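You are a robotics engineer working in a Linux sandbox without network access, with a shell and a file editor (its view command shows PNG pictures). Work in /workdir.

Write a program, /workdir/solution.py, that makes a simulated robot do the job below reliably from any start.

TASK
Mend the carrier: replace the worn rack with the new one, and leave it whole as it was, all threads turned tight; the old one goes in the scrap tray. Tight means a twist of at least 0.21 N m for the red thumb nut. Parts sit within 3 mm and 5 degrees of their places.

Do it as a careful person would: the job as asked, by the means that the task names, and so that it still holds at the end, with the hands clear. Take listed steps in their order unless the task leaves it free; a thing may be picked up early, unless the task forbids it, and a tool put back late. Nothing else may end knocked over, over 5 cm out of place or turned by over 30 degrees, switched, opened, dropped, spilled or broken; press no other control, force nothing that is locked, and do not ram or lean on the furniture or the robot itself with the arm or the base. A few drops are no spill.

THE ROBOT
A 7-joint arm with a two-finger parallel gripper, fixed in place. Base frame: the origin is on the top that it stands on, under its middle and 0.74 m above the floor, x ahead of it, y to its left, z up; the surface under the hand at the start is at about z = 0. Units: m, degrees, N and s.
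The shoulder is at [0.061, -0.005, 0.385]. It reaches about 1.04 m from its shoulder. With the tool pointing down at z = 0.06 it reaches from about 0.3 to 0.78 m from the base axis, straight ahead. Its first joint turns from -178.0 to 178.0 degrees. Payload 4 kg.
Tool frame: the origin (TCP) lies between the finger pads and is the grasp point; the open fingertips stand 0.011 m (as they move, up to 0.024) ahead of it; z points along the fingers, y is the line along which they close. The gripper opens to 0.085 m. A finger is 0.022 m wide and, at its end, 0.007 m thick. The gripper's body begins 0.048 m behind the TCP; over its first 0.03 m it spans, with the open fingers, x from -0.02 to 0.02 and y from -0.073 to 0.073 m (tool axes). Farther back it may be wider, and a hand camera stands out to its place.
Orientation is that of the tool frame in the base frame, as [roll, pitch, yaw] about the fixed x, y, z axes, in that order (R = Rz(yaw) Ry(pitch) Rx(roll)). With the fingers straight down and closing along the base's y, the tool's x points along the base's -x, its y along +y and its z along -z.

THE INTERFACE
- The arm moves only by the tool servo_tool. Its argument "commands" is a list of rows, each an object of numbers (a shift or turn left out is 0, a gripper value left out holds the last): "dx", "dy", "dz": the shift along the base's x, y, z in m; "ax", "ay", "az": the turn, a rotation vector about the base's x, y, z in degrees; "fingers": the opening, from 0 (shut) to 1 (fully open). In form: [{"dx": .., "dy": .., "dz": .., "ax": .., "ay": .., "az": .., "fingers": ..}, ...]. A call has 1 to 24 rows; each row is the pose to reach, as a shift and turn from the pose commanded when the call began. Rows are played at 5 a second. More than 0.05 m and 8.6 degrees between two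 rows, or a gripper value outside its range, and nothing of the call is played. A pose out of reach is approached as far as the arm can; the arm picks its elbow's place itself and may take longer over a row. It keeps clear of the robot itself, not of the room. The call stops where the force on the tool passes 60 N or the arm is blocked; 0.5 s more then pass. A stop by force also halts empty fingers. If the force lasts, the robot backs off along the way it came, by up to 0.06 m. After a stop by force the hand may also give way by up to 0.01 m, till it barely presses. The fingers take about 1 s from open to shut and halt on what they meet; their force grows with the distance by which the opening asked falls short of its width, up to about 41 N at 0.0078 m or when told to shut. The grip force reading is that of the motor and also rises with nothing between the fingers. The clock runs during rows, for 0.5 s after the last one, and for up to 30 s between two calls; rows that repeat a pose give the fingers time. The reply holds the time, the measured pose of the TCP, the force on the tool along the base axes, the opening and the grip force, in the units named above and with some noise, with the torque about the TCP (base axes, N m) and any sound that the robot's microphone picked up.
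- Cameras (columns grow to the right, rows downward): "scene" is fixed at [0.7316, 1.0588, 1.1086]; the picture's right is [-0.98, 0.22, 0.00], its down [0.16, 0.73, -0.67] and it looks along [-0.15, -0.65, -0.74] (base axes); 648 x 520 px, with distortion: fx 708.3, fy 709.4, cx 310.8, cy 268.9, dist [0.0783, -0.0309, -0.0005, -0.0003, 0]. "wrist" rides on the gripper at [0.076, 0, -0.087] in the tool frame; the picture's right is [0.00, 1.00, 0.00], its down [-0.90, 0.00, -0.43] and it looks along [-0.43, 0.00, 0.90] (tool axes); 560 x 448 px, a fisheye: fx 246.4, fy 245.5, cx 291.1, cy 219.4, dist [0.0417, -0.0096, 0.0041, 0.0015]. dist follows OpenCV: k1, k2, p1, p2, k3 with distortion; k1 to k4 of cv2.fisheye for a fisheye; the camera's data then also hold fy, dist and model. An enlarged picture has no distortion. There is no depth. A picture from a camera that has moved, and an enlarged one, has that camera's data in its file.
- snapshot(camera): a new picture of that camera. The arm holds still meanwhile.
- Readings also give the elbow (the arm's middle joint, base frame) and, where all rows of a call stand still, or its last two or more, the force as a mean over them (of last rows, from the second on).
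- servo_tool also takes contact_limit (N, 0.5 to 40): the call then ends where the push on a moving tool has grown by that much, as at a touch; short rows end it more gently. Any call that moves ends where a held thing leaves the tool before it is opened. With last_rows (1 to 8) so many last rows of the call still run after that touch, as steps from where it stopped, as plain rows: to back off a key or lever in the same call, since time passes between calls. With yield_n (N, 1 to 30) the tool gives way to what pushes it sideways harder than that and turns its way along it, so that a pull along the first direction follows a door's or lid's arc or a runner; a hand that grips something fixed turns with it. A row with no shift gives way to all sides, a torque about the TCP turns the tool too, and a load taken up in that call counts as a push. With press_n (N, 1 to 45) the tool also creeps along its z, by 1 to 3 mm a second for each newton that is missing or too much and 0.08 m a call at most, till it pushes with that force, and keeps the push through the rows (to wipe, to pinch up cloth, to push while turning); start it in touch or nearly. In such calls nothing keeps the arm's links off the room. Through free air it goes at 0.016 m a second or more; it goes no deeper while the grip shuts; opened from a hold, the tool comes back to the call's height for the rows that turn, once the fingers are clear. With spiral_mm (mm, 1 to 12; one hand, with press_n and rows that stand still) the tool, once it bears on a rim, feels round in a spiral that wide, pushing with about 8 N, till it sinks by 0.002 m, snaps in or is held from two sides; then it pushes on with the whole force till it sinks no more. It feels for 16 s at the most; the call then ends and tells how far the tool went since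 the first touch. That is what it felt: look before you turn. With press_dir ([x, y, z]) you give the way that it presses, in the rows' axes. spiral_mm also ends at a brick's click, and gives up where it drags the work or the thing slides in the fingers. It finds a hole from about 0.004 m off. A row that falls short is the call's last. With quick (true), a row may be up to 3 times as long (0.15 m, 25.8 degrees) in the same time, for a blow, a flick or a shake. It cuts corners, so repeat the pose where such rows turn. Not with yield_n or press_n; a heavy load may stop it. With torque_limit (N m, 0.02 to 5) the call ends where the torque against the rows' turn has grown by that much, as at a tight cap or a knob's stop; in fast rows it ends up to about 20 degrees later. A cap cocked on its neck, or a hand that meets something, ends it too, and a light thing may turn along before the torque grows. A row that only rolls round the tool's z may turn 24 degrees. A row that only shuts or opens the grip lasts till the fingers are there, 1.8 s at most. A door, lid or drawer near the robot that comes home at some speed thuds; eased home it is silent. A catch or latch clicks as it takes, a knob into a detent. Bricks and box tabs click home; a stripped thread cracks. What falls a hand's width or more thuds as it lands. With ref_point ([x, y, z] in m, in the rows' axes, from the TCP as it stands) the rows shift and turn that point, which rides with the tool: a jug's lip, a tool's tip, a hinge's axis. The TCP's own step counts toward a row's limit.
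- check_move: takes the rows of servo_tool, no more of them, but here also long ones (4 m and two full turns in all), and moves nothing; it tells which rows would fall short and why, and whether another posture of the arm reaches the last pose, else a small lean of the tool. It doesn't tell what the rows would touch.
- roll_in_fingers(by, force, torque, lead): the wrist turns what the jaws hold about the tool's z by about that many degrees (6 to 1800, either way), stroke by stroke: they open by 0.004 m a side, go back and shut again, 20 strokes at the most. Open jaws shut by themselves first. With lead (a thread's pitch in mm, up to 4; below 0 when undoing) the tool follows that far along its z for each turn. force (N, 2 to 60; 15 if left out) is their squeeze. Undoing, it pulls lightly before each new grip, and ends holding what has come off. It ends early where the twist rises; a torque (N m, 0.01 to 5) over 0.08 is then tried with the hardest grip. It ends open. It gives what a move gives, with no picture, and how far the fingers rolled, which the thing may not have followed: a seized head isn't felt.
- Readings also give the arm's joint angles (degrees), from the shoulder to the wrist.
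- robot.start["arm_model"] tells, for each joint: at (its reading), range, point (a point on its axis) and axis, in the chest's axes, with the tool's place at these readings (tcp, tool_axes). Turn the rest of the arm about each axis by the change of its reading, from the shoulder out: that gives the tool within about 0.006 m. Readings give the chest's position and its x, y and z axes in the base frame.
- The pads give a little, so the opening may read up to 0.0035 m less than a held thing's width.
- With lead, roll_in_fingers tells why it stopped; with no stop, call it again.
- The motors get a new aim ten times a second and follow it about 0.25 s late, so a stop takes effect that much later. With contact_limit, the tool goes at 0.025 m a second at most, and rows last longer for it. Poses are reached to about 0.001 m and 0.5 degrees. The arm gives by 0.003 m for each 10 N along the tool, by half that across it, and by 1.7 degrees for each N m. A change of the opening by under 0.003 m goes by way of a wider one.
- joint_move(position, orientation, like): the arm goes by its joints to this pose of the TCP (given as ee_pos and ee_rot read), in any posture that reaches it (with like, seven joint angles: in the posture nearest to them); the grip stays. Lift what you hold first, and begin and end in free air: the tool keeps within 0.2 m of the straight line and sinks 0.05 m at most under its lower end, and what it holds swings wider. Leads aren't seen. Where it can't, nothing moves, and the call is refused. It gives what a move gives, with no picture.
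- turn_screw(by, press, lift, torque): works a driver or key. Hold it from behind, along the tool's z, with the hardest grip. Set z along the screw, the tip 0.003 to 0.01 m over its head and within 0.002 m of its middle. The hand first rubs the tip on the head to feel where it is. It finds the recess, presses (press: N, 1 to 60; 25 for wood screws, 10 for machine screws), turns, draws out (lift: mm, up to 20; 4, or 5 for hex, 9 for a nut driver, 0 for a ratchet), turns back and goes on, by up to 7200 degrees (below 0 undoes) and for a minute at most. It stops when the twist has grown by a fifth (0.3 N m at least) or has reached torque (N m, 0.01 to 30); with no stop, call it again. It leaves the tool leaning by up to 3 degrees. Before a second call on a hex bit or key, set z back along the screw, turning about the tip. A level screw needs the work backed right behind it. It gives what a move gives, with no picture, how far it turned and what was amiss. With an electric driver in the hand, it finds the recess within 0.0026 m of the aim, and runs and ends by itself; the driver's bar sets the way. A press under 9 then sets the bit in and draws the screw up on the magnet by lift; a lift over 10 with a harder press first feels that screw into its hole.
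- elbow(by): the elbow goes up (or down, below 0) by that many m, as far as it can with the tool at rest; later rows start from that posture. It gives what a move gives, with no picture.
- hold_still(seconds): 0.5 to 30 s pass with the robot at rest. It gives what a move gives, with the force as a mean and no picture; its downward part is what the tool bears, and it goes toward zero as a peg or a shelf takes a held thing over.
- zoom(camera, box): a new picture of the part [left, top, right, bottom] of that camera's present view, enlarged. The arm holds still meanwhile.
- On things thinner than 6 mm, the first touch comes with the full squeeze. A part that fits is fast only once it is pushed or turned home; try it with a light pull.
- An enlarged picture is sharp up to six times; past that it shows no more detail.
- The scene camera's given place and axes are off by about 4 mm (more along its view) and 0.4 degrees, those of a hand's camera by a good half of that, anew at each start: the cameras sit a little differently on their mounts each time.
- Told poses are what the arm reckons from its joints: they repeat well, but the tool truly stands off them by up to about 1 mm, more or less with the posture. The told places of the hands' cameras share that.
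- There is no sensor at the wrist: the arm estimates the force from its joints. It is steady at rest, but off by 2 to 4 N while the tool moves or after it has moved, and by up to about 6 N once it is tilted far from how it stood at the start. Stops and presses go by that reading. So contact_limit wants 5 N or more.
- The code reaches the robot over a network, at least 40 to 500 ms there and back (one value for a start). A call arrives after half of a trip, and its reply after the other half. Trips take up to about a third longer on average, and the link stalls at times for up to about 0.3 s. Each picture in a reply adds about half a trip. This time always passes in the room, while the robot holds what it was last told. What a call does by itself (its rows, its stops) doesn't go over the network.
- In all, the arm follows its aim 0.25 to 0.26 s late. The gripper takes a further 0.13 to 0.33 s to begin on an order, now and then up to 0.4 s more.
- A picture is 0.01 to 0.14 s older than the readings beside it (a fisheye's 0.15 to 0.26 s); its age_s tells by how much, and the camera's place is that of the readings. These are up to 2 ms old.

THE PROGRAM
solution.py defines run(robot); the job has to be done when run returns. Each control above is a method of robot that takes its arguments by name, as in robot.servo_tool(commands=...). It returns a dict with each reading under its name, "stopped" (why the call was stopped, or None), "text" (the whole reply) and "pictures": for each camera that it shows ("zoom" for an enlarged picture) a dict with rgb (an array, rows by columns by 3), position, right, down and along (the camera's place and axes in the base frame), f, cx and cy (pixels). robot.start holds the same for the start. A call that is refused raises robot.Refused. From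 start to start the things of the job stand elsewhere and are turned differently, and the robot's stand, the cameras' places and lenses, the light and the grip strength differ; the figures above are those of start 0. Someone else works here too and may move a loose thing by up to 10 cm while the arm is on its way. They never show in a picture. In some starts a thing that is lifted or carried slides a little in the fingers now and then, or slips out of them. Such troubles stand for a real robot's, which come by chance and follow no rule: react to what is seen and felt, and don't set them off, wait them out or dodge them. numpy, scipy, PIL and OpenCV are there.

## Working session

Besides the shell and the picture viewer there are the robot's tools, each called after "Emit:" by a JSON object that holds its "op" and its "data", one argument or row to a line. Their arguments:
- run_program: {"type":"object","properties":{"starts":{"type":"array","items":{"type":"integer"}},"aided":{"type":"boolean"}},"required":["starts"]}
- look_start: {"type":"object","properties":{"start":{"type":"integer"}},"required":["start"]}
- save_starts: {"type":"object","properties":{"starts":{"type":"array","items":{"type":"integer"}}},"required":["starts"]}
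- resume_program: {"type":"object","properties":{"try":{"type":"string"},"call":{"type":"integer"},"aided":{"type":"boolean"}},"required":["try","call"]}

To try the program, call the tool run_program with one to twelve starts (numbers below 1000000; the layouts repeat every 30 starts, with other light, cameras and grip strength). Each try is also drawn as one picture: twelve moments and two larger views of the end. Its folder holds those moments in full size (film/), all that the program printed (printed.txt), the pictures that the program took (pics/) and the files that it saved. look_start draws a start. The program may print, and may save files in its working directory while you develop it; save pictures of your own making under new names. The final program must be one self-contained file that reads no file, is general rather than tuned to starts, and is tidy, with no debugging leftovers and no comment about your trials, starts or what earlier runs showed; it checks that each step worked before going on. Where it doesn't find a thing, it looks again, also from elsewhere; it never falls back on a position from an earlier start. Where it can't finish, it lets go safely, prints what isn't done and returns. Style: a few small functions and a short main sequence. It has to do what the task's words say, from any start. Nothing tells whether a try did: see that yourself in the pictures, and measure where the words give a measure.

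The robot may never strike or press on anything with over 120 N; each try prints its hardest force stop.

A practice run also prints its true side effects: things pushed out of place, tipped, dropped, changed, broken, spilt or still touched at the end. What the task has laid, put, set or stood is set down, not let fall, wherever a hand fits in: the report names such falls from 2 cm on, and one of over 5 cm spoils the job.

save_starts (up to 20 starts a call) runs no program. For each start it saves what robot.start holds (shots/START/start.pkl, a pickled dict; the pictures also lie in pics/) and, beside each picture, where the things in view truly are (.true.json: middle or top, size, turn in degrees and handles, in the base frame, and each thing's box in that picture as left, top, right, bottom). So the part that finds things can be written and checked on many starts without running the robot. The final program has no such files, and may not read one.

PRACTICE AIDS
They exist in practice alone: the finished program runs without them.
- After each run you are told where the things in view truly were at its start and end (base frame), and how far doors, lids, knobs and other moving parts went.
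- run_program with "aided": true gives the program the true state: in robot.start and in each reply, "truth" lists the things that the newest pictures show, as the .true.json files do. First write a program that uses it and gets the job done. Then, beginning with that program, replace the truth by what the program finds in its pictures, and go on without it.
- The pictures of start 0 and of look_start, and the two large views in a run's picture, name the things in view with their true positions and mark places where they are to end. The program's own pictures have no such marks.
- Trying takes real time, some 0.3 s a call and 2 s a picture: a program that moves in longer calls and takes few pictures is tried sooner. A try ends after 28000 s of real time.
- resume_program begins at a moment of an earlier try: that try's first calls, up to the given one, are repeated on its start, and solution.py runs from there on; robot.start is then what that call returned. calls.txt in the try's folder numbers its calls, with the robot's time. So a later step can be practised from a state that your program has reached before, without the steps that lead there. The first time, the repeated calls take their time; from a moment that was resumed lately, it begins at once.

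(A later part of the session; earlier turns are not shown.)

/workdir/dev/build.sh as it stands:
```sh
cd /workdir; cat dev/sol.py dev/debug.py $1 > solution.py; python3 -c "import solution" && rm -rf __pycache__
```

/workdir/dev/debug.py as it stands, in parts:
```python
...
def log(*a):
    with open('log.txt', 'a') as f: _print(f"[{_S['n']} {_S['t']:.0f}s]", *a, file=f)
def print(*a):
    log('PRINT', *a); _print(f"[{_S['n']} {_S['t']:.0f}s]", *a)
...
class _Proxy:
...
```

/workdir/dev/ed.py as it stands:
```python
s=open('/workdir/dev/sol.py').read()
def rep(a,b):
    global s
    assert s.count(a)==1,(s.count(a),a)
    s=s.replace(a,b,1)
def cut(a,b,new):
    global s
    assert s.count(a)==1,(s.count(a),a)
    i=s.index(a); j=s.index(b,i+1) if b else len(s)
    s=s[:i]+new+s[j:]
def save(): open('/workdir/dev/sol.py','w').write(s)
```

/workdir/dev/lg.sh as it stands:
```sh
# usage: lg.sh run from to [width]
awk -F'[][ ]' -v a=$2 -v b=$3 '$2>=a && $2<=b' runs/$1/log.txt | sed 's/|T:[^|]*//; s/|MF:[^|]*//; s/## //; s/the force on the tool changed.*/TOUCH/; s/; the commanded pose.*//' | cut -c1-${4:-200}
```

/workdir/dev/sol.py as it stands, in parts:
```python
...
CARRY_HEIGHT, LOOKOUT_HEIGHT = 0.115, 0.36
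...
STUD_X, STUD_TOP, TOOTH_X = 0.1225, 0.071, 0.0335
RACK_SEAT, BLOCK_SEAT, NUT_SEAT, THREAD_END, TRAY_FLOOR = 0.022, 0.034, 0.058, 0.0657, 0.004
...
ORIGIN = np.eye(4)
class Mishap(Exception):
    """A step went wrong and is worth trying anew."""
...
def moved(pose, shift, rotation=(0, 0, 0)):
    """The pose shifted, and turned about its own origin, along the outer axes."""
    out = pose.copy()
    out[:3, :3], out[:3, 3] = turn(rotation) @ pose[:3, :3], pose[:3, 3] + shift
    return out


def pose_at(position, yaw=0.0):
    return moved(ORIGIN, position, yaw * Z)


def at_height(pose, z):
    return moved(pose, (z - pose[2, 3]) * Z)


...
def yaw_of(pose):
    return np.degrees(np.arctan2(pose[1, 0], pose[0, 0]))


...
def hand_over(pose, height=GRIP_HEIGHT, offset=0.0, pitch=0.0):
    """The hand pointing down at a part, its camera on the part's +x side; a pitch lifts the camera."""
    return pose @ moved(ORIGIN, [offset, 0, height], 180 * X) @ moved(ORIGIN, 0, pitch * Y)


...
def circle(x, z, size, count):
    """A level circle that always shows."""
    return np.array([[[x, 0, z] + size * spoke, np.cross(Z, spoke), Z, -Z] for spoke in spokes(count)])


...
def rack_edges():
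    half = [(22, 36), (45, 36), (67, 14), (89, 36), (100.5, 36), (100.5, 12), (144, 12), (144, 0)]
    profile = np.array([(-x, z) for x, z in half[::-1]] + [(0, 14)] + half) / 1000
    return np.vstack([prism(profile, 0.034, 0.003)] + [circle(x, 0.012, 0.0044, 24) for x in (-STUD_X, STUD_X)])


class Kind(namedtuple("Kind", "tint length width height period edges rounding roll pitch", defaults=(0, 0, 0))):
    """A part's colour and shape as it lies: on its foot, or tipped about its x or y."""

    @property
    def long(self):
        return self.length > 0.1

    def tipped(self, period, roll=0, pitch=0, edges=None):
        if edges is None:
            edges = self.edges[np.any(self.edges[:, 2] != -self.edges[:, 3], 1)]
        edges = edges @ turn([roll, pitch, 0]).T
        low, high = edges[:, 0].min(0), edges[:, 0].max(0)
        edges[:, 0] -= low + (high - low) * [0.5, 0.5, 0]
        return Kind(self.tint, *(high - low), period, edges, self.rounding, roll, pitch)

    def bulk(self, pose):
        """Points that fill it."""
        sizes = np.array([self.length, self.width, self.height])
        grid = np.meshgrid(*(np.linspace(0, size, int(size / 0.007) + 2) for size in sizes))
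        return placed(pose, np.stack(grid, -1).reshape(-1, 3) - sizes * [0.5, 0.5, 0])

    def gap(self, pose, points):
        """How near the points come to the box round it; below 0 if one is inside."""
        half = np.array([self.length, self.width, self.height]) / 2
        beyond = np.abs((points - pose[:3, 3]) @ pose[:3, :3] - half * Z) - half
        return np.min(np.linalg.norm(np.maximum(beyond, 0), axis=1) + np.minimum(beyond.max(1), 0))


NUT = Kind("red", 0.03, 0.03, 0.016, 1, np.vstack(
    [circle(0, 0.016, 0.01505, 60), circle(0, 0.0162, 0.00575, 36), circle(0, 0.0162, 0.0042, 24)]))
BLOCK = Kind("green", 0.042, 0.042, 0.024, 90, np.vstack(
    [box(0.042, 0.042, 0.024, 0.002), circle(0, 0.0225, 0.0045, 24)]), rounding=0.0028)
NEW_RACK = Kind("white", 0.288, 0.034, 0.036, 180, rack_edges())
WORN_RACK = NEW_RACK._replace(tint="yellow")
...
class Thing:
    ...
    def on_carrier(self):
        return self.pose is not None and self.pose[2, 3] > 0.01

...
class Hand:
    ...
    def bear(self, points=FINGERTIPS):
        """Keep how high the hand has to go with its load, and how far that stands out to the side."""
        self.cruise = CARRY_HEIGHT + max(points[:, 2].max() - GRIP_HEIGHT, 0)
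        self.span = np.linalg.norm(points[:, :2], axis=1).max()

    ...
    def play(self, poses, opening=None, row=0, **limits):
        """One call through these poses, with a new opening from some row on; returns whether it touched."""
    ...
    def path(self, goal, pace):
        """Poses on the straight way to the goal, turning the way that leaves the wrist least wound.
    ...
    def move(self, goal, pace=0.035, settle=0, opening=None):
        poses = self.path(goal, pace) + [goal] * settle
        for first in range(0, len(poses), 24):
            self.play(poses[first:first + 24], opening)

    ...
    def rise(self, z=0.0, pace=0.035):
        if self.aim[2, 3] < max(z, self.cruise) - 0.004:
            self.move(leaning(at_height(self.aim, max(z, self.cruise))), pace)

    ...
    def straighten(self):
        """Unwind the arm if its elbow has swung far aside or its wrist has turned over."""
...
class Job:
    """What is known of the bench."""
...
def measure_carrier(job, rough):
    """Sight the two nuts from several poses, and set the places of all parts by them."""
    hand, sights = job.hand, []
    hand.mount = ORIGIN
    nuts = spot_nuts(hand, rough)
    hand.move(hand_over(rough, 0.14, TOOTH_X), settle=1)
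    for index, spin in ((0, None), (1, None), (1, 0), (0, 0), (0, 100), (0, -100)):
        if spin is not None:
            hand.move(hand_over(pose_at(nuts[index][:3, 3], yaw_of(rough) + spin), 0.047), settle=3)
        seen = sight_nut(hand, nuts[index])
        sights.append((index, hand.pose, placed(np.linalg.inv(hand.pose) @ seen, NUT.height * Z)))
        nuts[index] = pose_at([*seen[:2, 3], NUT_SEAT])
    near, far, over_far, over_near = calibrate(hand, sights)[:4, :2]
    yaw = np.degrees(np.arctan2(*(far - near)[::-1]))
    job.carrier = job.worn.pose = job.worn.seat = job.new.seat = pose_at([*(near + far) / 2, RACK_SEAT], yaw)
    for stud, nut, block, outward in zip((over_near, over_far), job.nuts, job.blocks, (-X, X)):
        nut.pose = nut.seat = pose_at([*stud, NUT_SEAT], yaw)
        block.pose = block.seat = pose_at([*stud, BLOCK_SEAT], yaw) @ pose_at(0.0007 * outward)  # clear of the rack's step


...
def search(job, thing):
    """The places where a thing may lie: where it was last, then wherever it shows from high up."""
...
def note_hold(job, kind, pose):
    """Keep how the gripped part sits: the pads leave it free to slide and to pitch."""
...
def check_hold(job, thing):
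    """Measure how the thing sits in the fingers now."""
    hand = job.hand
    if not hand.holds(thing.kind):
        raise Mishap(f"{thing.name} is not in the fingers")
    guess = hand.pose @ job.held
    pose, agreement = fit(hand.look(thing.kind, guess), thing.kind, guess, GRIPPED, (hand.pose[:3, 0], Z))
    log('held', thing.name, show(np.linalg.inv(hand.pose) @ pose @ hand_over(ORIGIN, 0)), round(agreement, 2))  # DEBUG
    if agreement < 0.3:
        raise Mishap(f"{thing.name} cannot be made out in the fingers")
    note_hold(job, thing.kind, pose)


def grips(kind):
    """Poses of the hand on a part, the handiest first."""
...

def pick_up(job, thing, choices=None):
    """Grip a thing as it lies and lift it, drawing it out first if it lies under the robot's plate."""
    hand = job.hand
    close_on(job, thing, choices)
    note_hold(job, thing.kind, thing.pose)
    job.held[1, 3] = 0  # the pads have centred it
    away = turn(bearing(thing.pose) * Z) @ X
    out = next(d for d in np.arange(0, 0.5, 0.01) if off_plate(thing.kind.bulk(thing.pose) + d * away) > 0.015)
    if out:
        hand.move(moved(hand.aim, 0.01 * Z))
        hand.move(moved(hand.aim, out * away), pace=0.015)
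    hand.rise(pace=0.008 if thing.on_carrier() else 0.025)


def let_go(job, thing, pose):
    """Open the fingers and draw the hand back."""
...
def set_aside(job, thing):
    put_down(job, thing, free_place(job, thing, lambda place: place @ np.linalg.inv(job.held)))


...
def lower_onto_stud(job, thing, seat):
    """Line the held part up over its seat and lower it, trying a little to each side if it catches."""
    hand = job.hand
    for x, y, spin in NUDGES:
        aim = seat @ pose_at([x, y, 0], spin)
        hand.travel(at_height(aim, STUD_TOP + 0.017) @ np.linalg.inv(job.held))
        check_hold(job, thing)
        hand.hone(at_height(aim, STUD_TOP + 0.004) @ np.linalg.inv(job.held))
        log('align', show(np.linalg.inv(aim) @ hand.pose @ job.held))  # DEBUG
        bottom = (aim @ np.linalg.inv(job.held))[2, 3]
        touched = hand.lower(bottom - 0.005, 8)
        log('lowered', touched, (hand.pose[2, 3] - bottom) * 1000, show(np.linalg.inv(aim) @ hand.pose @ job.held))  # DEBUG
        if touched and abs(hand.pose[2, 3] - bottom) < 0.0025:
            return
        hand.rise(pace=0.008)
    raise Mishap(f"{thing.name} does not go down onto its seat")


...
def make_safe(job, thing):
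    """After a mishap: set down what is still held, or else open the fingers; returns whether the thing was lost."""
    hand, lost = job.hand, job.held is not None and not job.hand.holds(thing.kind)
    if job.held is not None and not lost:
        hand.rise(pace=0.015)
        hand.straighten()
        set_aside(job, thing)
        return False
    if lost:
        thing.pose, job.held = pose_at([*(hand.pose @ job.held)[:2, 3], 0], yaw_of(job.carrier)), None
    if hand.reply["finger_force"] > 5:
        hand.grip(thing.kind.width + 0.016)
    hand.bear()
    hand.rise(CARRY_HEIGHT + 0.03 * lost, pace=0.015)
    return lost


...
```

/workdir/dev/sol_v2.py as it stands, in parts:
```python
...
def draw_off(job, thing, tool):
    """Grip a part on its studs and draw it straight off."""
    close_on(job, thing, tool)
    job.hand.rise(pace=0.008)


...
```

```bash
cd /workdir && grep -E "^\[(219|220|223) " runs/020_start27/log.txt | cut -c1-700; ls runs/020_start27/film; sh dev/lg.sh 020_start3 250 290 220 | grep -v spot
```

```text
[219 519s] ## servo 10 pos:[0.4651,0.2444,0.0707]|rot:[-180.0,-0.3,-0.2]|F:[6.7,2.3,-13.5]|T:[0.31,-0.1,0.03]|op:0.034|ff:40.8|q:[29.3,49.9,-2.7,101.6,4.6,28.3,-35.2]|stopped in row 7:the force on the tool changed by as much as was asked
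[219 519s] lowered True 20.70845376403943 (0.8,0.2,20.5|0.00,-0.30,-0.15)
[220 520s] ## servo 6 pos:[0.4649,0.2444,0.0743]|rot:[-180.0,0.0,-0.1]|F:[2.4,-0.3,-2.1]|T:[0.3,-0.16,-0.13]|op:0.034|ff:40.5|q:[29.2,49.6,-2.8,101.2,4.3,29.3,-34.8]|stops so far:1,the hardest at 60 N|stopped in row 5:the force on the tool passed its limit at 60 N (the readings are from after the stop); the commanded pose is now the measured one
[220 520s] PRINT Amiss: stopped in row 5: the force on the tool passed its limit at 60 N (the readings are from after the stop); the commanded pose is now the measured one
[223 525s] ## servo 3 pos:[0.465,0.2442,0.0756]|rot:[179.8,0.1,-0.2]|F:[23.4,13.0,-52.5]|T:[0.54,-0.58,-0.03]|op:0.034|ff:40.7|q:[29.4,49.4,-2.4,101.2,3.8,29.7,-34.6]|stops so far:3,the hardest at 60 N
00_0s.png
01_28s.png
02_44s.png
03_77s.png
04_98s.png
05_135s.png
06_170s.png
07_217s.png
08_273s.png
09_346s.png
10_437s.png
11_535s.png
[250 485s] servo 4 pos:[0.5974,0.3224,0.1154]|rot:[179.9,0.1,45.4]|F:[-1.3,0.3,0.3]|op:0.0415|ff:32.0|q:[21.2,62.2,-22.5,62.7,23.3,59.3,0.9]
[251 487s] servo 3 pos:[0.5981,0.3238,0.1107]|rot:[179.9,0.1,45.4]|F:[-1.6,0.0,-0.4]|op:0.0415|ff:32.5|q:[21.4,62.7,-22.3,62.3,23.3,59.2,0.9]
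[251 487s] arrive (0.4,-0.7,0.1|-0.10,-0.10,-0.33)
[252 487s] fit185 green 0 0 (593.2,319.1,87.8|-0.76,-0.52,45.68) q=0.47 n=126 ERR [-5.  -2.9 -2.2] yaw 0.7 tilt 157
[252 487s] held the far block (-6.8,-0.2,22.9|-0.66,0.62,-0.28) 0.47
[253 488s] servo 5 pos:[0.598,0.3228,0.1003]|rot:[179.9,0.1,44.9]|F:[-0.6,1.5,-0.1]|op:0.0415|ff:32.2|q:[21.4,63.5,-21.9,62.7,23.4,57.9,0.3]
[253 488s] hone (-0.3,-0.2,-2.4|-0.10,-0.10,0.17)
[254 489s] servo 3 pos:[0.5987,0.3235,0.0978]|rot:[179.9,0.1,45.4]|F:[-1.3,0.6,-0.5]|op:0.0415|ff:32.1|q:[21.4,63.8,-22.0,62.5,23.6,57.8,0.8]
[254 489s] align (0.6,0.1,40.9|-0.10,0.10,0.33)
[255 491s] servo 8 pos:[0.5985,0.324,0.0884]|rot:[179.9,0.1,45.4]|F:[-1.7,-0.8,0.5]|op:0.0415|ff:31.9|q:[21.6,64.6,-21.7,62.5,23.6,57.0,0.7]|stopped in row 4:TOUCH
[255 491s] lowered True 31.45294577049698 (0.9,0.6,31.5|-0.10,0.10,0.33)
[256 492s] servo 4 pos:[0.5986,0.3232,0.1151]|rot:[179.9,0.1,45.4]|F:[-0.6,1.0,-1.2]|op:0.0415|ff:32.0|q:[21.4,62.3,-22.1,62.3,22.9,59.4,1.2]
[257 493s] servo 3 pos:[0.5967,0.3212,0.1107]|rot:[179.9,0.1,44.9]|F:[-0.8,-0.5,-0.4]|op:0.0415|ff:32.5|q:[21.3,62.3,-21.9,63.2,22.9,58.5,0.6]
[257 493s] arrive (0.2,0.0,0.2|-0.10,-0.10,0.17)
[258 493s] fit186 green 0 0 (591.8,316.4,88.0|-0.88,-0.95,45.29) q=0.47 n=126 ERR [-4.5 -3.6 -2. ] yaw 0.3 tilt 157
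[258 493s] held the far block (-6.8,-0.1,22.8|-0.78,1.05,-0.39) 0.47
[259 495s] servo 5 pos:[0.5965,0.3214,0.0998]|rot:[179.9,0.1,44.9]|F:[-2.0,0.8,-0.4]|op:0.0415|ff:31.9|q:[21.4,63.2,-21.6,63.4,23.1,57.4,0.4]
[259 495s] hone (0.2,-0.2,-2.0|-0.10,-0.10,0.17)
[260 496s] servo 3 pos:[0.5963,0.3214,0.0977]|rot:[179.9,0.1,45.4]|F:[-1.2,1.2,-0.6]|op:0.0415|ff:32.0|q:[21.4,63.4,-21.6,63.4,23.2,57.2,0.8]
[260 496s] align (0.0,0.2,41.0|-0.10,0.10,0.33)
[261 498s] servo 8 pos:[0.5958,0.3208,0.0857]|rot:[179.9,0.1,45.4]|F:[-1.9,0.4,0.4]|op:0.0415|ff:32.4|q:[21.5,64.3,-21.3,63.8,23.4,55.9,0.7]|stopped in row 4:TOUCH
[261 498s] lowered True 28.944255256449004 (-0.7,0.2,29.0|-0.10,0.10,0.33)
[262 499s] servo 4 pos:[0.5963,0.3213,0.1152]|rot:[179.9,0.1,45.4]|F:[-1.2,0.9,-1.5]|op:0.0415|ff:32.3|q:[21.4,61.9,-21.8,63.2,22.6,58.9,1.2]
[263 500s] servo 3 pos:[0.5962,0.3233,0.1104]|rot:[179.9,0.1,45.0]|F:[-1.7,0.2,-0.4]|op:0.0415|ff:32.7|q:[21.7,62.3,-21.5,63.0,22.6,58.5,0.7]
[263 500s] arrive (0.0,-0.4,0.4|-0.10,-0.10,0.07)
[264 500s] fit187 green 0 0 (591.5,318.7,87.6|-0.89,-0.65,45.35) q=0.44 n=126 ERR [-4.8 -3.3 -2.4] yaw 0.3 tilt 157
[264 500s] held the far block (-6.6,-0.1,22.8|-0.79,0.75,-0.35) 0.44
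[265 502s] servo 5 pos:[0.5964,0.3228,0.0999]|rot:[179.9,0.0,45.0]|F:[-0.2,0.9,-1.4]|op:0.0415|ff:32.6|q:[21.7,63.2,-21.2,63.2,22.7,57.4,0.5]
[265 502s] hone (0.0,0.0,-2.1|-0.10,0.00,0.07)
[266 503s] servo 3 pos:[0.5961,0.3229,0.0974]|rot:[179.9,0.1,45.0]|F:[0.1,0.5,0.1]|op:0.0415|ff:32.4|q:[21.8,63.4,-21.2,63.2,22.8,57.2,0.5]
[266 503s] align (-0.1,0.2,40.6|-0.10,0.10,-0.07)
[267 505s] servo 8 pos:[0.5968,0.322,0.0878]|rot:[179.9,0.1,45.0]|F:[-1.9,-0.1,0.5]|op:0.0415|ff:32.7|q:[21.8,64.2,-20.8,63.1,22.8,56.5,0.6]|stopped in row 4:TOUCH
[267 505s] lowered True 30.963955631986035 (-0.3,-0.9,31.0|-0.10,0.10,-0.07)
[268 506s] servo 4 pos:[0.5969,0.323,0.1159]|rot:[179.9,0.0,44.9]|F:[-1.7,-0.4,-0.6]|op:0.0415|ff:32.0|q:[21.7,61.8,-21.3,62.9,22.1,59.0,1.0]
[269 507s] servo 3 pos:[0.5985,0.3215,0.1113]|rot:[179.9,0.1,45.0]|F:[-1.4,0.2,-0.6]|op:0.0415|ff:32.4|q:[21.6,62.3,-21.2,62.7,22.2,58.7,1.2]
[269 507s] arrive (0.6,-0.1,-0.5|-0.10,-0.10,0.07)
[270 507s] fit188 green 0 0 (593.7,316.7,88.5|-0.81,-0.68,45.27) q=0.47 n=126 ERR [-4.5 -3.3 -2.5] yaw 0.3 tilt 157
[270 507s] held the far block (-6.8,-0.1,22.8|-0.72,0.78,-0.27) 0.47
[271 509s] servo 5 pos:[0.5984,0.3215,0.1]|rot:[179.9,0.1,45.0]|F:[-0.7,-0.5,-0.1]|op:0.0415|ff:31.9|q:[21.7,63.2,-20.9,62.9,22.4,57.6,1.0]
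[271 509s] hone (0.4,-0.2,-2.2|-0.10,-0.10,0.07)
[272 510s] servo 3 pos:[0.5983,0.3206,0.0981]|rot:[179.9,0.1,45.0]|F:[-0.6,0.2,0.5]|op:0.0415|ff:32.1|q:[21.6,63.3,-20.9,63.1,22.4,57.3,1.0]
[272 510s] align (-0.4,-0.4,41.3|-0.10,0.10,-0.07)
[273 512s] servo 8 pos:[0.5974,0.322,0.0884]|rot:[179.9,0.1,45.0]|F:[-1.9,1.4,0.5]|op:0.0415|ff:32.5|q:[21.9,64.2,-20.6,63.0,22.4,56.5,1.0]|stopped in row 4:TOUCH
[273 512s] lowered True 31.56537291577316 (-0.0,1.2,31.6|-0.10,0.10,-0.07)
[274 513s] servo 4 pos:[0.5981,0.3211,0.115]|rot:[179.9,0.0,44.9]|F:[-1.1,-0.2,-0.3]|op:0.0415|ff:32.4|q:[21.6,61.9,-21.0,62.8,21.8,58.9,1.4]
[275 514s] servo 3 pos:[0.5976,0.3223,0.111]|rot:[179.9,0.0,45.5]|F:[-1.1,1.2,-1.1]|op:0.0415|ff:32.1|q:[21.8,62.3,-21.0,62.8,22.0,58.6,1.7]
[275 514s] arrive (0.4,0.1,-0.2|-0.10,0.00,0.07)
[276 514s] fit189 green 0 0 (593.0,317.5,88.3|-0.82,-1.02,45.87) q=0.45 n=126 ERR [-4.3 -3.5 -2.7] yaw 0.9 tilt 157
[276 514s] held the far block (-6.7,-0.0,22.7|-0.72,1.02,-0.37) 0.45
[277 516s] servo 5 pos:[0.5976,0.3223,0.1]|rot:[179.9,0.0,45.5]|F:[-1.3,0.6,0.1]|op:0.0415|ff:32.6|q:[21.9,63.2,-20.7,63.0,22.1,57.5,1.5]
[277 516s] hone (0.4,0.1,-2.3|-0.10,0.00,0.07)
[278 517s] servo 3 pos:[0.5966,0.3217,0.098]|rot:[179.9,0.0,45.5]|F:[0.1,0.4,-0.3]|op:0.0415|ff:32.0|q:[21.9,63.2,-20.6,63.3,22.2,57.1,1.4]
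[278 517s] align (-0.7,0.1,41.3|-0.10,0.00,-0.07)
[279 518s] servo 8 pos:[0.5969,0.3221,0.088]|rot:[179.9,0.1,45.5]|F:[-1.7,1.3,-0.1]|op:0.0415|ff:32.0|q:[22.0,64.1,-20.3,63.3,22.3,56.2,1.4]|stopped in row 4:TOUCH
[279 518s] lowered True 31.34575798438781 (-0.2,0.2,31.4|-0.10,0.10,-0.07)
[280 520s] servo 4 pos:[0.5975,0.3225,0.1158]|rot:[179.9,0.0,45.5]|F:[-0.6,0.7,-0.6]|op:0.0415|ff:32.1|q:[21.8,61.8,-20.8,62.8,21.6,58.9,1.9]
[281 521s] servo 3 pos:[0.5977,0.3222,0.111]|rot:[179.9,0.1,44.6]|F:[-1.1,0.1,-0.7]|op:0.0415|ff:32.5|q:[22.0,62.2,-20.5,62.8,21.4,58.5,1.1]
[281 521s] arrive (0.5,0.1,-0.3|-0.10,-0.10,-0.03)
[282 521s] fit190 green 0 0 (592.7,317.0,87.7|-0.90,-0.34,44.96) q=0.48 n=126 ERR [-4.5 -2.9 -2.3] yaw 1.0 tilt 157
[282 521s] held the far block (-7.2,0.2,23.3|-0.80,0.44,-0.36) 0.48
[283 523s] servo 5 pos:[0.5977,0.3228,0.1003]|rot:[179.9,0.1,44.6]|F:[-0.6,-0.6,-0.4]|op:0.0415|ff:32.5|q:[22.1,63.1,-20.2,62.9,21.6,57.5,1.0]
[283 523s] hone (0.4,-0.1,-2.0|-0.10,-0.10,-0.03)
[284 524s] servo 3 pos:[0.5977,0.3222,0.098]|rot:[179.9,0.1,44.6]|F:[0.1,1.0,0.5]|op:0.0415|ff:32.1|q:[22.1,63.2,-20.2,63.0,21.6,57.2,1.0]
[284 524s] align (-0.1,-0.3,40.7|-0.10,0.10,0.03)
[285 525s] servo 8 pos:[0.5973,0.3225,0.088]|rot:[179.9,0.1,44.6]|F:[-1.5,-0.3,1.1]|op:0.0415|ff:32.2|q:[22.3,64.1,-19.8,63.1,21.7,56.3,0.9]|stopped in row 4:TOUCH
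[285 525s] lowered True 30.660676902126955 (-0.2,0.1,30.7|-0.10,0.10,0.03)
[286 527s] servo 4 pos:[0.5974,0.3225,0.1155]|rot:[179.9,0.0,44.6]|F:[-1.0,0.6,-0.7]|op:0.0415|ff:32.6|q:[22.1,61.7,-20.3,62.8,21.1,58.8,1.3]
[286 527s] PRINT Amiss: the far block does not go down onto its seat
[287 530s] servo 7 pos:[0.4607,0.3698,0.1152]|rot:[180.0,0.1,45.0]|F:[-0.6,0.6,-0.7]|op:0.0415|ff:32.2|q:[32.0,52.8,-18.7,84.4,20.6,46.3,-13.2]
[287 530s] arrive (0.6,-0.2,-0.2|-0.00,-0.10,0.07)
[288 530s] fit191 green 0 0 (452.4,361.2,90.2|-0.51,18.15,44.85) q=0.66 n=126 ERR [-5.  -4.1 -5.4] yaw -0.1 tilt 157
[288 530s] held the far block (-11.9,0.3,25.0|-0.51,-18.05,0.15) 0.66
[289 531s] servo 3 pos:[0.4581,0.3674,0.0732]|rot:[-179.9,-18.1,44.9]|F:[0.3,-0.2,-1.6]|op:0.0415|ff:32.1|q:[36.4,50.4,-8.3,106.7,44.1,7.1,-38.9]
[290 534s] servo 9 pos:[0.4576,0.3681,0.0249]|rot:[-179.9,-18.0,44.8]|F:[-1.3,0.9,0.4]|op:0.0415|ff:32.9|q:[41.4,56.3,-1.1,105.8,43.1,-0.2,-40.1]|stopped in row 9:TOUCH
[290 534s] put down -2.60404996387862
```

```bash
cd /workdir && cat dev/x4.py dev/x2.py; grep -h "mount" runs/020_start27/log.txt; grep -h "located\|STEP" runs/020_start27/log.txt | head -20; cat > dev/bias.py <<'E'
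import sys,glob,re,numpy as np,collections
R=collections.defaultdict(list)
for f in [g for p in sys.argv[1:] for g in sorted(glob.glob(f'/workdir/runs/{p}_start*/log.txt'))]:
    step=None;k=0
    for l in open(f):
        if ' STEP ' in l: step=' '.join(l.split()[3:-1]);k=0
        m=re.search(r'(align|lowered \w+ \S+) \(([^|]*)\|',l)
        if m and m[1]=='align': a=np.array(eval(m[2]))
        elif m:
            b=np.array(eval(m[2])); ok=abs(float(m[1].split()[2]))<2.5
            R[step].append((k,ok,*(b-a)[:2],*b[:2])); k+=1
for s,v in R.items():
    v=np.array(v,float); print(s,'tries by nudge',[(int((v[:,0]==k).sum()),int(v[v[:,0]==k,1].sum())) for k in range(7) if (v[:,0]==k).any()])
    g=v[(v[:,0]==0)&(v[:,1]==1)]; print('    first ok: moved',g[:,2:4].mean(0).round(2),g[:,2:4].std(0).round(2),'end',g[:,4:].mean(0).round(2),g[:,4:].std(0).round(2))
E
python3 dev/bias.py '01[5-8]' 020
```

```text
def run(robot):
    robot = _Proxy(robot)
    job = Job(robot); hand = job.hand
    hand.survey(60)
    pic = hand.look()
    hand.survey(90, 0.43)
    pic = hand.look()
    first = True
    for x, y in [(0.05, 0.24), (0.05, 0.26), (0.05, 0.28), (0.05, 0.30), (-0.03, 0.26), (-0.03, 0.29), (0.13, 0.25), (0.13, 0.28), (0.18, 0.22), (0.2, 0.2), (0.22, 0.2), (0.2, 0.1), (0.24, 0.1), (0.28, 0.1), (0.24, 0.0), (0.28, 0.0)]:
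        out = []
        for spin in (0, 90):
            for lean in (0, -12, -24, -36):
                p = pose_at([x, y, 0]); p = pose_at([x, y, 0], bearing(p) + spin)
                tool = leaning(hand_over(p), lean) if lean else hand_over(p)
                via = [at_height(tool, 0.2), at_height(tool, 0.115), tool]
                steps = [np.r_[q[:3, 3] - hand.aim[:3, 3], turn_of(q[:3, :3] @ hand.aim[:3, :3].T)] for q in via]
                r = robot._r.check_move(commands=[dict(zip(("dx", "dy", "dz", "ax", "ay", "az"), s.tolist())) for s in steps])
                if first: _print({k: v for k, v in r.items()}); first = False
                t = r['text']
                log('CHK', x, y, spin, lean, t.replace('\n', '|')[:300])
                import re
                m = re.findall(r'row (\d):[^;]*; short by ([\d.]+)', t)
                out.append(','.join(f'{a}:{b}' for a, b in m) or 'ok')
        _print(x, y, round(radius(p), 3), out)
    hand.survey(30)
    hand.travel(hand_over(pose_at([0.5, 0.3, 0], 150), 0.16))
    _print(hand.joints)
    hand.call('elbow', by=0.3); _print(hand.joints, hand.reply['text'][-300:])
    hand.travel(hand_over(pose_at([0.5, 0.3, 0], -80), 0.16))
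    _print(hand.joints)
    hand.call('elbow', by=0.3); _print(hand.joints, hand.reply['text'][-300:])

# ---- test: tip parts over on purpose, then right them
_names = {'red': 'red thumb nut', 'green': 'green end block', 'white': 'rack'}
def _truth(job, thing):
    r = job.robot.snapshot(camera="wrist")
    log('TRUTH', [(t['centre'], t.get('yaw'), t.get('tilt')) for t in r.get('truth', []) if t['name'] == _names[thing.kind.tint]])
def _lay(job, thing, spin, lean, pitch, z):
    hand = job.hand
    locate(job, thing)
    def hand_at(place): return leaning(hand_over(pose_at(place[:3, 3], bearing(place) + spin), z), lean)
    k = thing.kind
    h = max(GRIP_HEIGHT, k.height + 0.005)
    pick_up(job, thing, [hand_over(pose_at(0, s), h, pitch=pitch) for s in ((0, 180) if k.period == 180 else (0, 90, -90))])
    place = free_place(job, thing, hand_at)
    hand.rise(CARRY_HEIGHT + 0.04)
    hand.travel(at_height(hand_at(place), CARRY_HEIGHT + 0.04))
    hand.lower(0.012, 12)
    hand.move(moved(hand.aim, 0.004 * Z))
    let_go(job, thing, pose_at(place[:3, 3], bearing(place) + spin))
    hand.rise(0.14)
    hand.move(plumb(hand.aim))
    hand.straighten()
    _truth(job, thing)
def right(job, thing):
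    take(job, thing); set_aside(job, thing); _truth(job, thing)
def lay_rack(job, rack):
    hand = job.hand
    for lean in (20, 35, 45, 28):
        locate(job, rack)
        if rack.kind is not rack.upright: break
        pick_up(job, rack)
        k = 1 - 2 * (int(job.robot.start['ee_pos'][0] * 1e4) % 2)
        place = pose_at([0.5, 0.45, 0], 45 + 90 * k) if abs(wrapped(yaw_of(job.carrier), 180)) > 10 else pose_at([0.6, 0.02, 0], 90 * k)
        tool = leaning(hand_over(place, 0.13), lean)
        hand.travel(tool)
        hand.play([moved(tool, 0.02 * i * turn(bearing(place) * Z) @ X) for i in (0, 0, 0, 1, 2, 3)], 0.085)
        rack.pose, job.held = place, None
        hand.move(plumb(hand.aim)); hand.straighten()
        _truth(job, rack)
def lay_nut(job, nut): _lay(job, nut, 0, 65, -25, 0.035)
def flip_nut(job, nut): _lay(job, nut, 0, 85, -35, 0.045)
def persist(job, step, thing, _p=persist):
    _p(job, step, thing); return True
def plan(job):
    k = int(job.robot.start['ee_pos'][0] * 1e4) % 2
    steps = [(find_carrier, job.worn), (locate, job.tray), (bring_near, job.new)]
    n = job.nuts[1]
    return steps + [(lay_rack, job.new), (right, job.new), (take_off, n), (lay_nut, n), (right, n), (flip_nut, n), (right, n)]
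ATTEMPTS = 2
[17 29s] mount [ 1.46   -0.1858 -0.5864] [-0.1173 -0.1573  0.0393] res 1.4
[0 0s] STEP find_carrier the worn rack 0
[17 29s] STEP locate the scrap tray 0
[25 43s] located the scrap tray 0 0 (720.6,368.7,0.0|0.00,0.00,0.28)
[25 43s] STEP make_ready the new rack 0
[32 65s] located the new rack 0 0 (21.4,383.9,0.0|0.00,0.00,153.66)
[32 65s] STEP take_off the near nut 0
[69 178s] STEP take_off the near block 0
[81 199s] STEP take_off the far nut 0
[117 318s] STEP take_off the far block 0
[129 339s] STEP scrap the worn rack 0
[131 342s] located the scrap tray 0 0 (720.4,368.4,0.0|0.00,0.00,0.37)
[145 369s] located the worn rack 180 0 (651.8,340.2,0.0|0.00,0.00,1.09)
[145 369s] STEP scrap the worn rack 1
[147 373s] located the scrap tray 0 0 (720.8,370.9,0.0|0.00,0.00,-0.41)
[149 375s] located the worn rack 0 0 (649.5,341.1,22.1|0.77,7.75,1.59)
[162 414s] located the worn rack 0 0 (646.6,332.4,22.3|0.58,7.82,4.13)
[162 414s] STEP scrap the worn rack 2
[164 418s] located the scrap tray 0 0 (720.0,364.3,0.0|0.00,0.00,1.19)
[166 420s] located the worn rack 180 0 (648.7,332.0,11.2|0.09,2.69,3.96)
[170 433s] STEP scrap the worn rack 3
put_on the new rack tries by nudge [(50, 48), (1, 1)]
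    first ok: moved [0.43 0.11] [0.36 0.4 ] end [0.47 0.12] [0.26 0.26]
put_on the near block tries by nudge [(48, 47), (1, 1)]
    first ok: moved [ 0.16 -0.14] [0.37 0.46] end [ 0.17 -0.02] [0.25 0.35]
put_on the far block tries by nudge [(49, 30), (19, 1), (18, 17), (1, 0), (1, 0), (1, 0), (1, 0)]
    first ok: moved [-0.52  0.01] [0.41 0.44] end [-0.59 -0.04] [0.22 0.32]
screw_on the near nut tries by nudge [(47, 44), (3, 1), (2, 1), (1, 1)]
    first ok: moved [0.16 0.09] [0.39 0.44] end [0.18 0.05] [0.28 0.32]
screw_on the far nut tries by nudge [(46, 46), (2, 2)]
    first ok: moved [ 0.45 -0.13] [0.57 0.51] end [ 0.47 -0.05] [0.34 0.35]
```

```bash
cd /workdir && cat > /tmp/b2.py <<'E'
import sys,glob,re,numpy as np,collections
R=collections.defaultdict(list)
for f in [g for p in ('01[5-8]','020') for g in sorted(glob.glob(f'/workdir/runs/{p}_start*/log.txt'))]:
    step=None
    for l in open(f):
        if ' STEP ' in l: step=' '.join(l.split()[3:-1]); k=0
        m=re.search(r'fit\d+ \w+ 0 0 \(([^|]*)\|([^)]*)\) q=(\S+) n=\d+ ERR \[([^]]*)\] yaw (\S+) tilt (\d+)',l)
        if m: last=(np.array(m[4].split(),float),eval(m[2])[2],float(m[3]),float(m[5]))
        m=re.search(r'held the .* \(([^|]*)\|([^)]*)\)',l)
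        if m: held=eval(m[1])+eval(m[2])
        if ' hone ' in l and k==0:
            k=1; e,y,q,ey=last; y=np.radians(y)
            if np.abs(e).max()<3: R[step,round(y/.785)].append([e[0]*np.cos(y)+e[1]*np.sin(y),-e[0]*np.sin(y)+e[1]*np.cos(y),e[2],ey,q,held[0],held[4]])
for s,v in sorted(R.items()):
    v=np.array(v); print(s,len(v),'mean',v.mean(0).round(2),'sd',v.std(0).round(2))
E
python3 /tmp/b2.py; ls runs/020_start27/fit136*; python3 - <<'E'
import cv2,glob
im=cv2.imread(glob.glob('/workdir/runs/020_start27/fit136*.jpg')[0]); cv2.imwrite('/workdir/dev/v.png',cv2.resize(im[:330,170:420],None,fx=3,fy=3,interpolation=cv2.INTER_CUBIC))
E
```

```text
('put_on the far block', 0) 14 mean [-0.75 -0.08 -0.36  0.18  0.66  0.3   0.46] sd [0.46 0.8  0.43 0.21 0.05 0.28 0.5 ]
('put_on the far block', 1) 34 mean [-0.2  -0.24 -0.15  0.07  0.7   0.13  0.16] sd [0.44 0.55 0.26 0.26 0.05 0.54 0.18]
('put_on the near block', 0) 14 mean [-0.59 -0.13 -0.58  0.09  0.71  0.28  1.05] sd [0.55 0.59 0.38 0.21 0.05 0.56 0.53]
('put_on the near block', 1) 34 mean [-0.21 -0.14 -0.    0.03  0.66  0.05 -0.05] sd [0.51 0.46 0.27 0.24 0.05 0.46 0.14]
('put_on the new rack', 0) 16 mean [  0.27   0.25  -0.64  -0.05   0.54 -34.41   0.93] sd [0.56 0.62 0.52 0.32 0.04 0.84 1.9 ]
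('put_on the new rack', 1) 34 mean [ 6.800e-01  1.400e-01 -1.600e-01  1.000e-02  5.500e-01 -3.204e+01
 -1.400e-01] sd [ 0.42  0.52  0.37  0.23  0.02 11.43  0.76]
('screw_on the far nut', 0) 14 mean [0.14 0.06 0.15 0.03 0.87 0.66 0.64] sd [0.38 0.68 0.36 0.22 0.02 0.4  0.32]
('screw_on the far nut', 1) 32 mean [ 0.5  -0.05  0.26 -0.05  0.81  0.65  0.95] sd [0.56 0.61 0.32 0.19 0.04 0.4  0.3 ]
('screw_on the near nut', 0) 14 mean [-0.13 -0.07  0.54 -0.01  0.86  0.34  0.6 ] sd [0.51 0.61 0.3  0.18 0.01 0.35 0.18]
('screw_on the near nut', 1) 33 mean [ 0.42 -0.12  0.27  0.    0.79  0.46  0.77] sd [0.54 0.44 0.36 0.16 0.04 0.48 0.21]
runs/020_start27/fit136_216.jpg
runs/020_start27/fit136_216.pkl
```

View /workdir/dev/v.png

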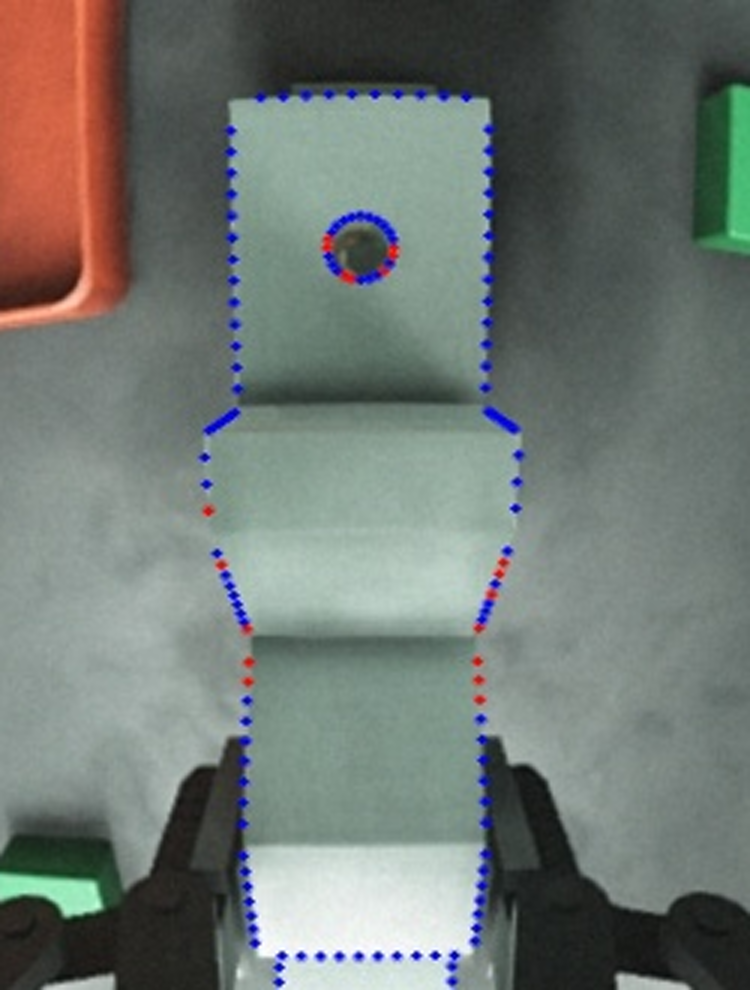

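```bash
cd /workdir && python3 - <<'E'
exec(open('dev/ed.py').read())
rep('''class Kind(namedtuple("Kind", "tint length width height period edges rounding roll pitch", defaults=(0, 0, 0))):
    """A part's colour and shape as it lies: on its foot, or tipped about its x or y."""
''','''class Kind(namedtuple("Kind", "tint length width height period edges rounding roll pitch parallax", defaults=[0] * 4)):
    """A part's colour and shape as it lies: on its foot, or tipped about its x or y.

    parallax is how much too far toward the camera its outline puts it while it is in the fingers.
    """
''')
rep('''circle(0, 0.0162, 0.0042, 24)]))
''','''circle(0, 0.0162, 0.0042, 24)]), parallax=0.0003)
''')
rep('rounding=0.0028)','rounding=0.0028, parallax=-0.0004)')
rep('180, rack_edges())','180, rack_edges(), parallax=0.0006)')
rep('pose_at(0.0007 * outward)  # clear of the rack\'s step','pose_at(0.0004 * outward)  # clear of the rack\'s step')
rep('''    note_hold(job, thing.kind, pose)


def grips''','''    note_hold(job, thing.kind, pose @ pose_at(-thing.kind.parallax * X))


def grips''')
rep('''def pick_up(job''','''def draw_off(job, thing):
    """Lift the held thing slowly; if it cants and binds on a stud, set it level about its higher end."""
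    hand = job.hand
    for _ in range(5):
        if not hand.play(hand.path(at_height(hand.aim, hand.cruise), 0.006)[:24], contact_limit=15):
            return
        check_hold(job, thing)
        pose = hand.pose @ job.held
        level = pose_at(pose[:3, 3] + abs(pose[2, 0]) * thing.kind.length / 2 * Z, yaw_of(pose))
        hand.move(level @ np.linalg.inv(job.held), pace=0.004, settle=1)
    let_go(job, thing, hand.pose @ job.held)
    raise Mishap(f"{thing.name} does not come up")


def pick_up(job''')
rep('''    hand.rise(pace=0.008 if thing.on_carrier() else 0.025)
''','''    if thing.on_carrier():
        draw_off(job, thing)
    hand.rise(pace=0.025)
''')
rep('''            return
        hand.rise(pace=0.008)
''','''            return
        draw_off(job, thing)
''')
rep('''        hand.rise(pace=0.015)
        hand.straighten()
        set_aside(job, thing)''','''        if hand.aim[2, 3] < CARRY_HEIGHT - 0.01:
            draw_off(job, thing)
        hand.straighten()
        set_aside(job, thing)''')
save()
E
cat > dev/x5.py <<'E'

def run(robot):
    robot.start['pictures'] = robot.snapshot(camera='wrist')['pictures']
    robot = _Proxy(robot)
    job = Job(robot); hand = job.hand
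    m = moved(ORIGIN, np.array([1.46, -0.1858, -0.5864]) / 1000, [-0.1173, -0.1573, 0.0393])
    m[:3, 3] += hand.lens["position"] - m[:3, :3] @ hand.lens["position"]
    hand.mount = m
    job.carrier = job.new.seat = job.worn.seat = pose_at([0.4295, 0.2443, RACK_SEAT], -0.05)
    for x, n, b in zip((-STUD_X, STUD_X), job.nuts, job.blocks):
        n.seat = at_height(job.carrier @ pose_at(x * X), NUT_SEAT); b.seat = at_height(n.seat, BLOCK_SEAT)
    job.held = moved(hand_over(ORIGIN, 0), [-0.0348, 0.0002, 0.028])
    hand.aim = moved(hand.aim, [-0.0008, -0.0007, 0])
    hand.bear(NEW_RACK.bulk(job.held))
    draw_off(job, job.new)
    lower_onto_stud(job, job.new, job.new.seat)
    let_go(job, job.new, job.new.seat)
E
sh dev/build.sh dev/x5.py
```

```text
(no output)
```

Emit:
{"op": "resume_program", "data": {
  "try": "020_start27",
  "call": 219,
  "aided": true
}}

```text
start 27: the program crashed; ended at 538 s after 18 calls; force stops 0; side effects: none; picture: runs/021_start27/film.png
truly, at the start (base frame, m): rack middle [0.023, 0.385, 0.018], turned -26.0 degrees; green end block middle [0.308, 0.245, 0.046], turned 0.0 degrees; green end block middle [0.553, 0.245, 0.046], turned 0.0 degrees; red thumb nut middle [0.308, 0.245, 0.066], turned 0.0 degrees; red thumb nut middle [0.553, 0.245, 0.066], turned 0.0 degrees; worn rack middle [0.43, 0.245, 0.04], turned 0.0 degrees; mend scrap top [0.72, 0.37, 0.004], turned 0.0 degrees; leaflet middle [0.419, 0.574, 0.133], turned 4.0 degrees
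truly, at the end (base frame, m): rack middle [0.429, 0.245, 0.063], turned 180.0 degrees; green end block middle [0.35, 0.356, 0.012], turned 0.0 degrees; green end block middle [0.59, 0.135, 0.012], turned 0.0 degrees; red thumb nut middle [0.65, 0.235, 0.008], turned -111.0 degrees; worn rack middle [0.709, 0.365, 0.022], turned 1.0 degrees; mend scrap top [0.721, 0.364, 0.004], turned 1.0 degrees; scrap tray middle [0.721, 0.364, 0.018], turned 1.0 degrees; leaflet middle [0.419, 0.574, 0.133], turned 4.0 degrees
Traceback (most recent call last):
  File "solution.py", line 1226, in run
    draw_off(job, job.new)
    ~~~~~~~~^^^^^^^^^^^^^^
  File "solution.py", line 853, in draw_off
    raise Mishap(f"{thing.name} does not come up")
<run_path>.Mishap: the new rack does not come up
```

```bash
cd /workdir && sed 's/; the commanded pose.*//; s/the force on the tool changed.*/TOUCH/' runs/021_start27/log.txt | cut -c1-230; python3 - <<'E'
import cv2,glob,numpy as np
fs=sorted(glob.glob('/workdir/runs/021_start27/fit*.jpg'))
cv2.imwrite('/workdir/dev/v.png',np.hstack([cv2.resize(cv2.imread(f)[:400,200:380],None,fx=2,fy=2,interpolation=cv2.INTER_CUBIC) for f in fs[:4]]))
E
```

```text
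[1 520s] ## servo 8 pos:[0.4652,0.2443,0.0722]|rot:[-180.0,-0.4,-0.1]|F:[1.7,-0.8,-0.2]|T:[0.34,-0.1,-0.12]|op:0.034|ff:41.1|q:[29.4,49.7,-2.5,101.7,4.6,28.4,-35.2]|stopped in row 3:TOUCH
[2 520s] fit1 white 0 0 (431.3,244.4,40.5|0.07,-4.44,-0.15) q=0.44 n=276 ERR [ 0.9 -0.6 -2.6] yaw -0.2 tilt 3
[2 520s] held the new rack (-34.1,-0.1,31.5|0.07,4.04,0.05) 0.44
[3 523s] ## servo 4 pos:[0.4667,0.2442,0.0722]|rot:[-179.9,4.2,0.0]|F:[3.5,1.6,-18.7]|T:[0.38,-0.45,-0.06]|op:0.034|ff:40.3|q:[26.1,51.5,-5.2,96.9,3.3,35.3,-32.3]
[4 524s] ## servo 9 pos:[0.4668,0.2443,0.0731]|rot:[-179.8,4.4,-0.1]|F:[0.7,-0.4,-4.1]|T:[0.3,-0.24,-0.19]|op:0.034|ff:40.6|q:[26.0,51.5,-5.3,96.6,3.2,35.8,-32.1]|stopped in row 3:TOUCH
[5 524s] fit2 white 0 0 (430.3,244.4,42.5|0.42,-3.72,-0.19) q=0.52 n=276 ERR [ 0.1 -0.7 -0.5] yaw -0.2 tilt 4
[5 524s] held the new rack (-34.1,0.1,33.3|0.23,8.12,0.06) 0.52
[6 526s] ## servo 3 pos:[0.4679,0.2443,0.0729]|rot:[-179.9,8.0,0.0]|F:[2.5,-0.9,-21.9]|T:[0.3,-0.2,0.02]|op:0.034|ff:40.3|q:[24.1,53.2,-6.7,92.6,2.2,41.4,-30.3]
[7 528s] ## servo 11 pos:[0.4679,0.2443,0.0738]|rot:[-179.9,8.2,0.0]|F:[0.4,-3.4,-7.1]|T:[0.32,-0.02,-0.1]|op:0.034|ff:40.7|q:[24.0,53.2,-6.8,92.4,2.1,41.7,-30.1]|stopped in row 3:TOUCH
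[8 528s] fit3 white 0 0 (430.0,244.3,46.6|0.64,-1.70,-0.27) q=0.41 n=276 ERR [ 0.4 -0.9  2.6] yaw -0.3 tilt 4
[8 528s] held the new rack (-33.7,0.1,32.3|0.58,9.90,0.25) 0.41
[9 529s] ## servo 2 pos:[0.4684,0.2443,0.0736]|rot:[179.9,9.8,-0.1]|F:[3.2,-0.5,-13.2]|T:[0.25,0.06,-0.19]|op:0.034|ff:40.6|q:[23.5,54.1,-7.1,90.6,1.8,44.2,-29.6]
[10 530s] ## servo 12 pos:[0.4684,0.2443,0.0738]|rot:[179.9,9.8,-0.1]|F:[1.6,-1.9,-6.2]|T:[0.25,0.25,-0.21]|op:0.034|ff:40.6|q:[23.5,54.1,-7.1,90.5,1.7,44.4,-29.5]|stopped in row 3:TOUCH
[11 530s] fit4 white 0 0 (429.8,244.6,48.6|0.40,-0.56,-0.33) q=0.37 n=276 ERR [ 0.7 -0.6  4.6] yaw -0.3 tilt 4
[11 530s] held the new rack (-33.7,-0.3,31.4|0.54,10.36,0.25) 0.37
[12 532s] ## servo 2 pos:[0.4688,0.2443,0.0735]|rot:[-179.9,10.3,0.0]|F:[1.4,-1.5,-8.2]|T:[0.25,0.05,-0.22]|op:0.034|ff:40.4|q:[23.1,54.3,-7.4,90.1,1.5,44.9,-29.1]
[13 534s] ## servo 12 pos:[0.4688,0.2443,0.0736]|rot:[-179.9,10.4,0.0]|F:[0.5,-2.4,-6.2]|T:[0.29,0.03,-0.21]|op:0.034|ff:40.4|q:[23.1,54.3,-7.4,90.0,1.4,45.1,-29.0]|stopped in row 3:TOUCH
[14 534s] fit5 white 0 0 (429.8,244.5,49.2|-0.09,-0.09,-0.38) q=0.32 n=276 ERR [ 0.8 -0.5  4.2] yaw -0.4 tilt 4
[14 534s] held the new rack (-33.9,-0.1,31.0|-0.13,10.49,0.37) 0.32
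[15 535s] ## servo 2 pos:[0.4689,0.2443,0.0736]|rot:[-179.9,10.5,0.0]|F:[0.7,-2.0,-5.3]|T:[0.32,0.16,-0.26]|op:0.034|ff:40.9|q:[23.1,54.4,-7.4,89.8,1.4,45.3,-29.0]
[16 537s] ## servo 1 pos:[0.4691,0.2444,0.0737]|rot:[179.8,10.8,-0.1]|F:[1.8,-2.7,-2.2]|MF:[1.25,-2.53,-2.8]|T:[0.4,0.44,-0.28]|op:0.0464|ff:0.1|q:[23.3,54.7,-7.3,89.2,1.4,46.1,-29.2]
[17 538s] ## servo 2 pos:[0.4686,0.2442,0.1157]|rot:[179.8,10.8,-0.1]|F:[1.7,-0.7,-2.0]|T:[0.22,0.5,-0.14]|op:0.0464|ff:0.0|q:[23.1,50.2,-7.5,89.1,1.1,50.6,-29.3]
```

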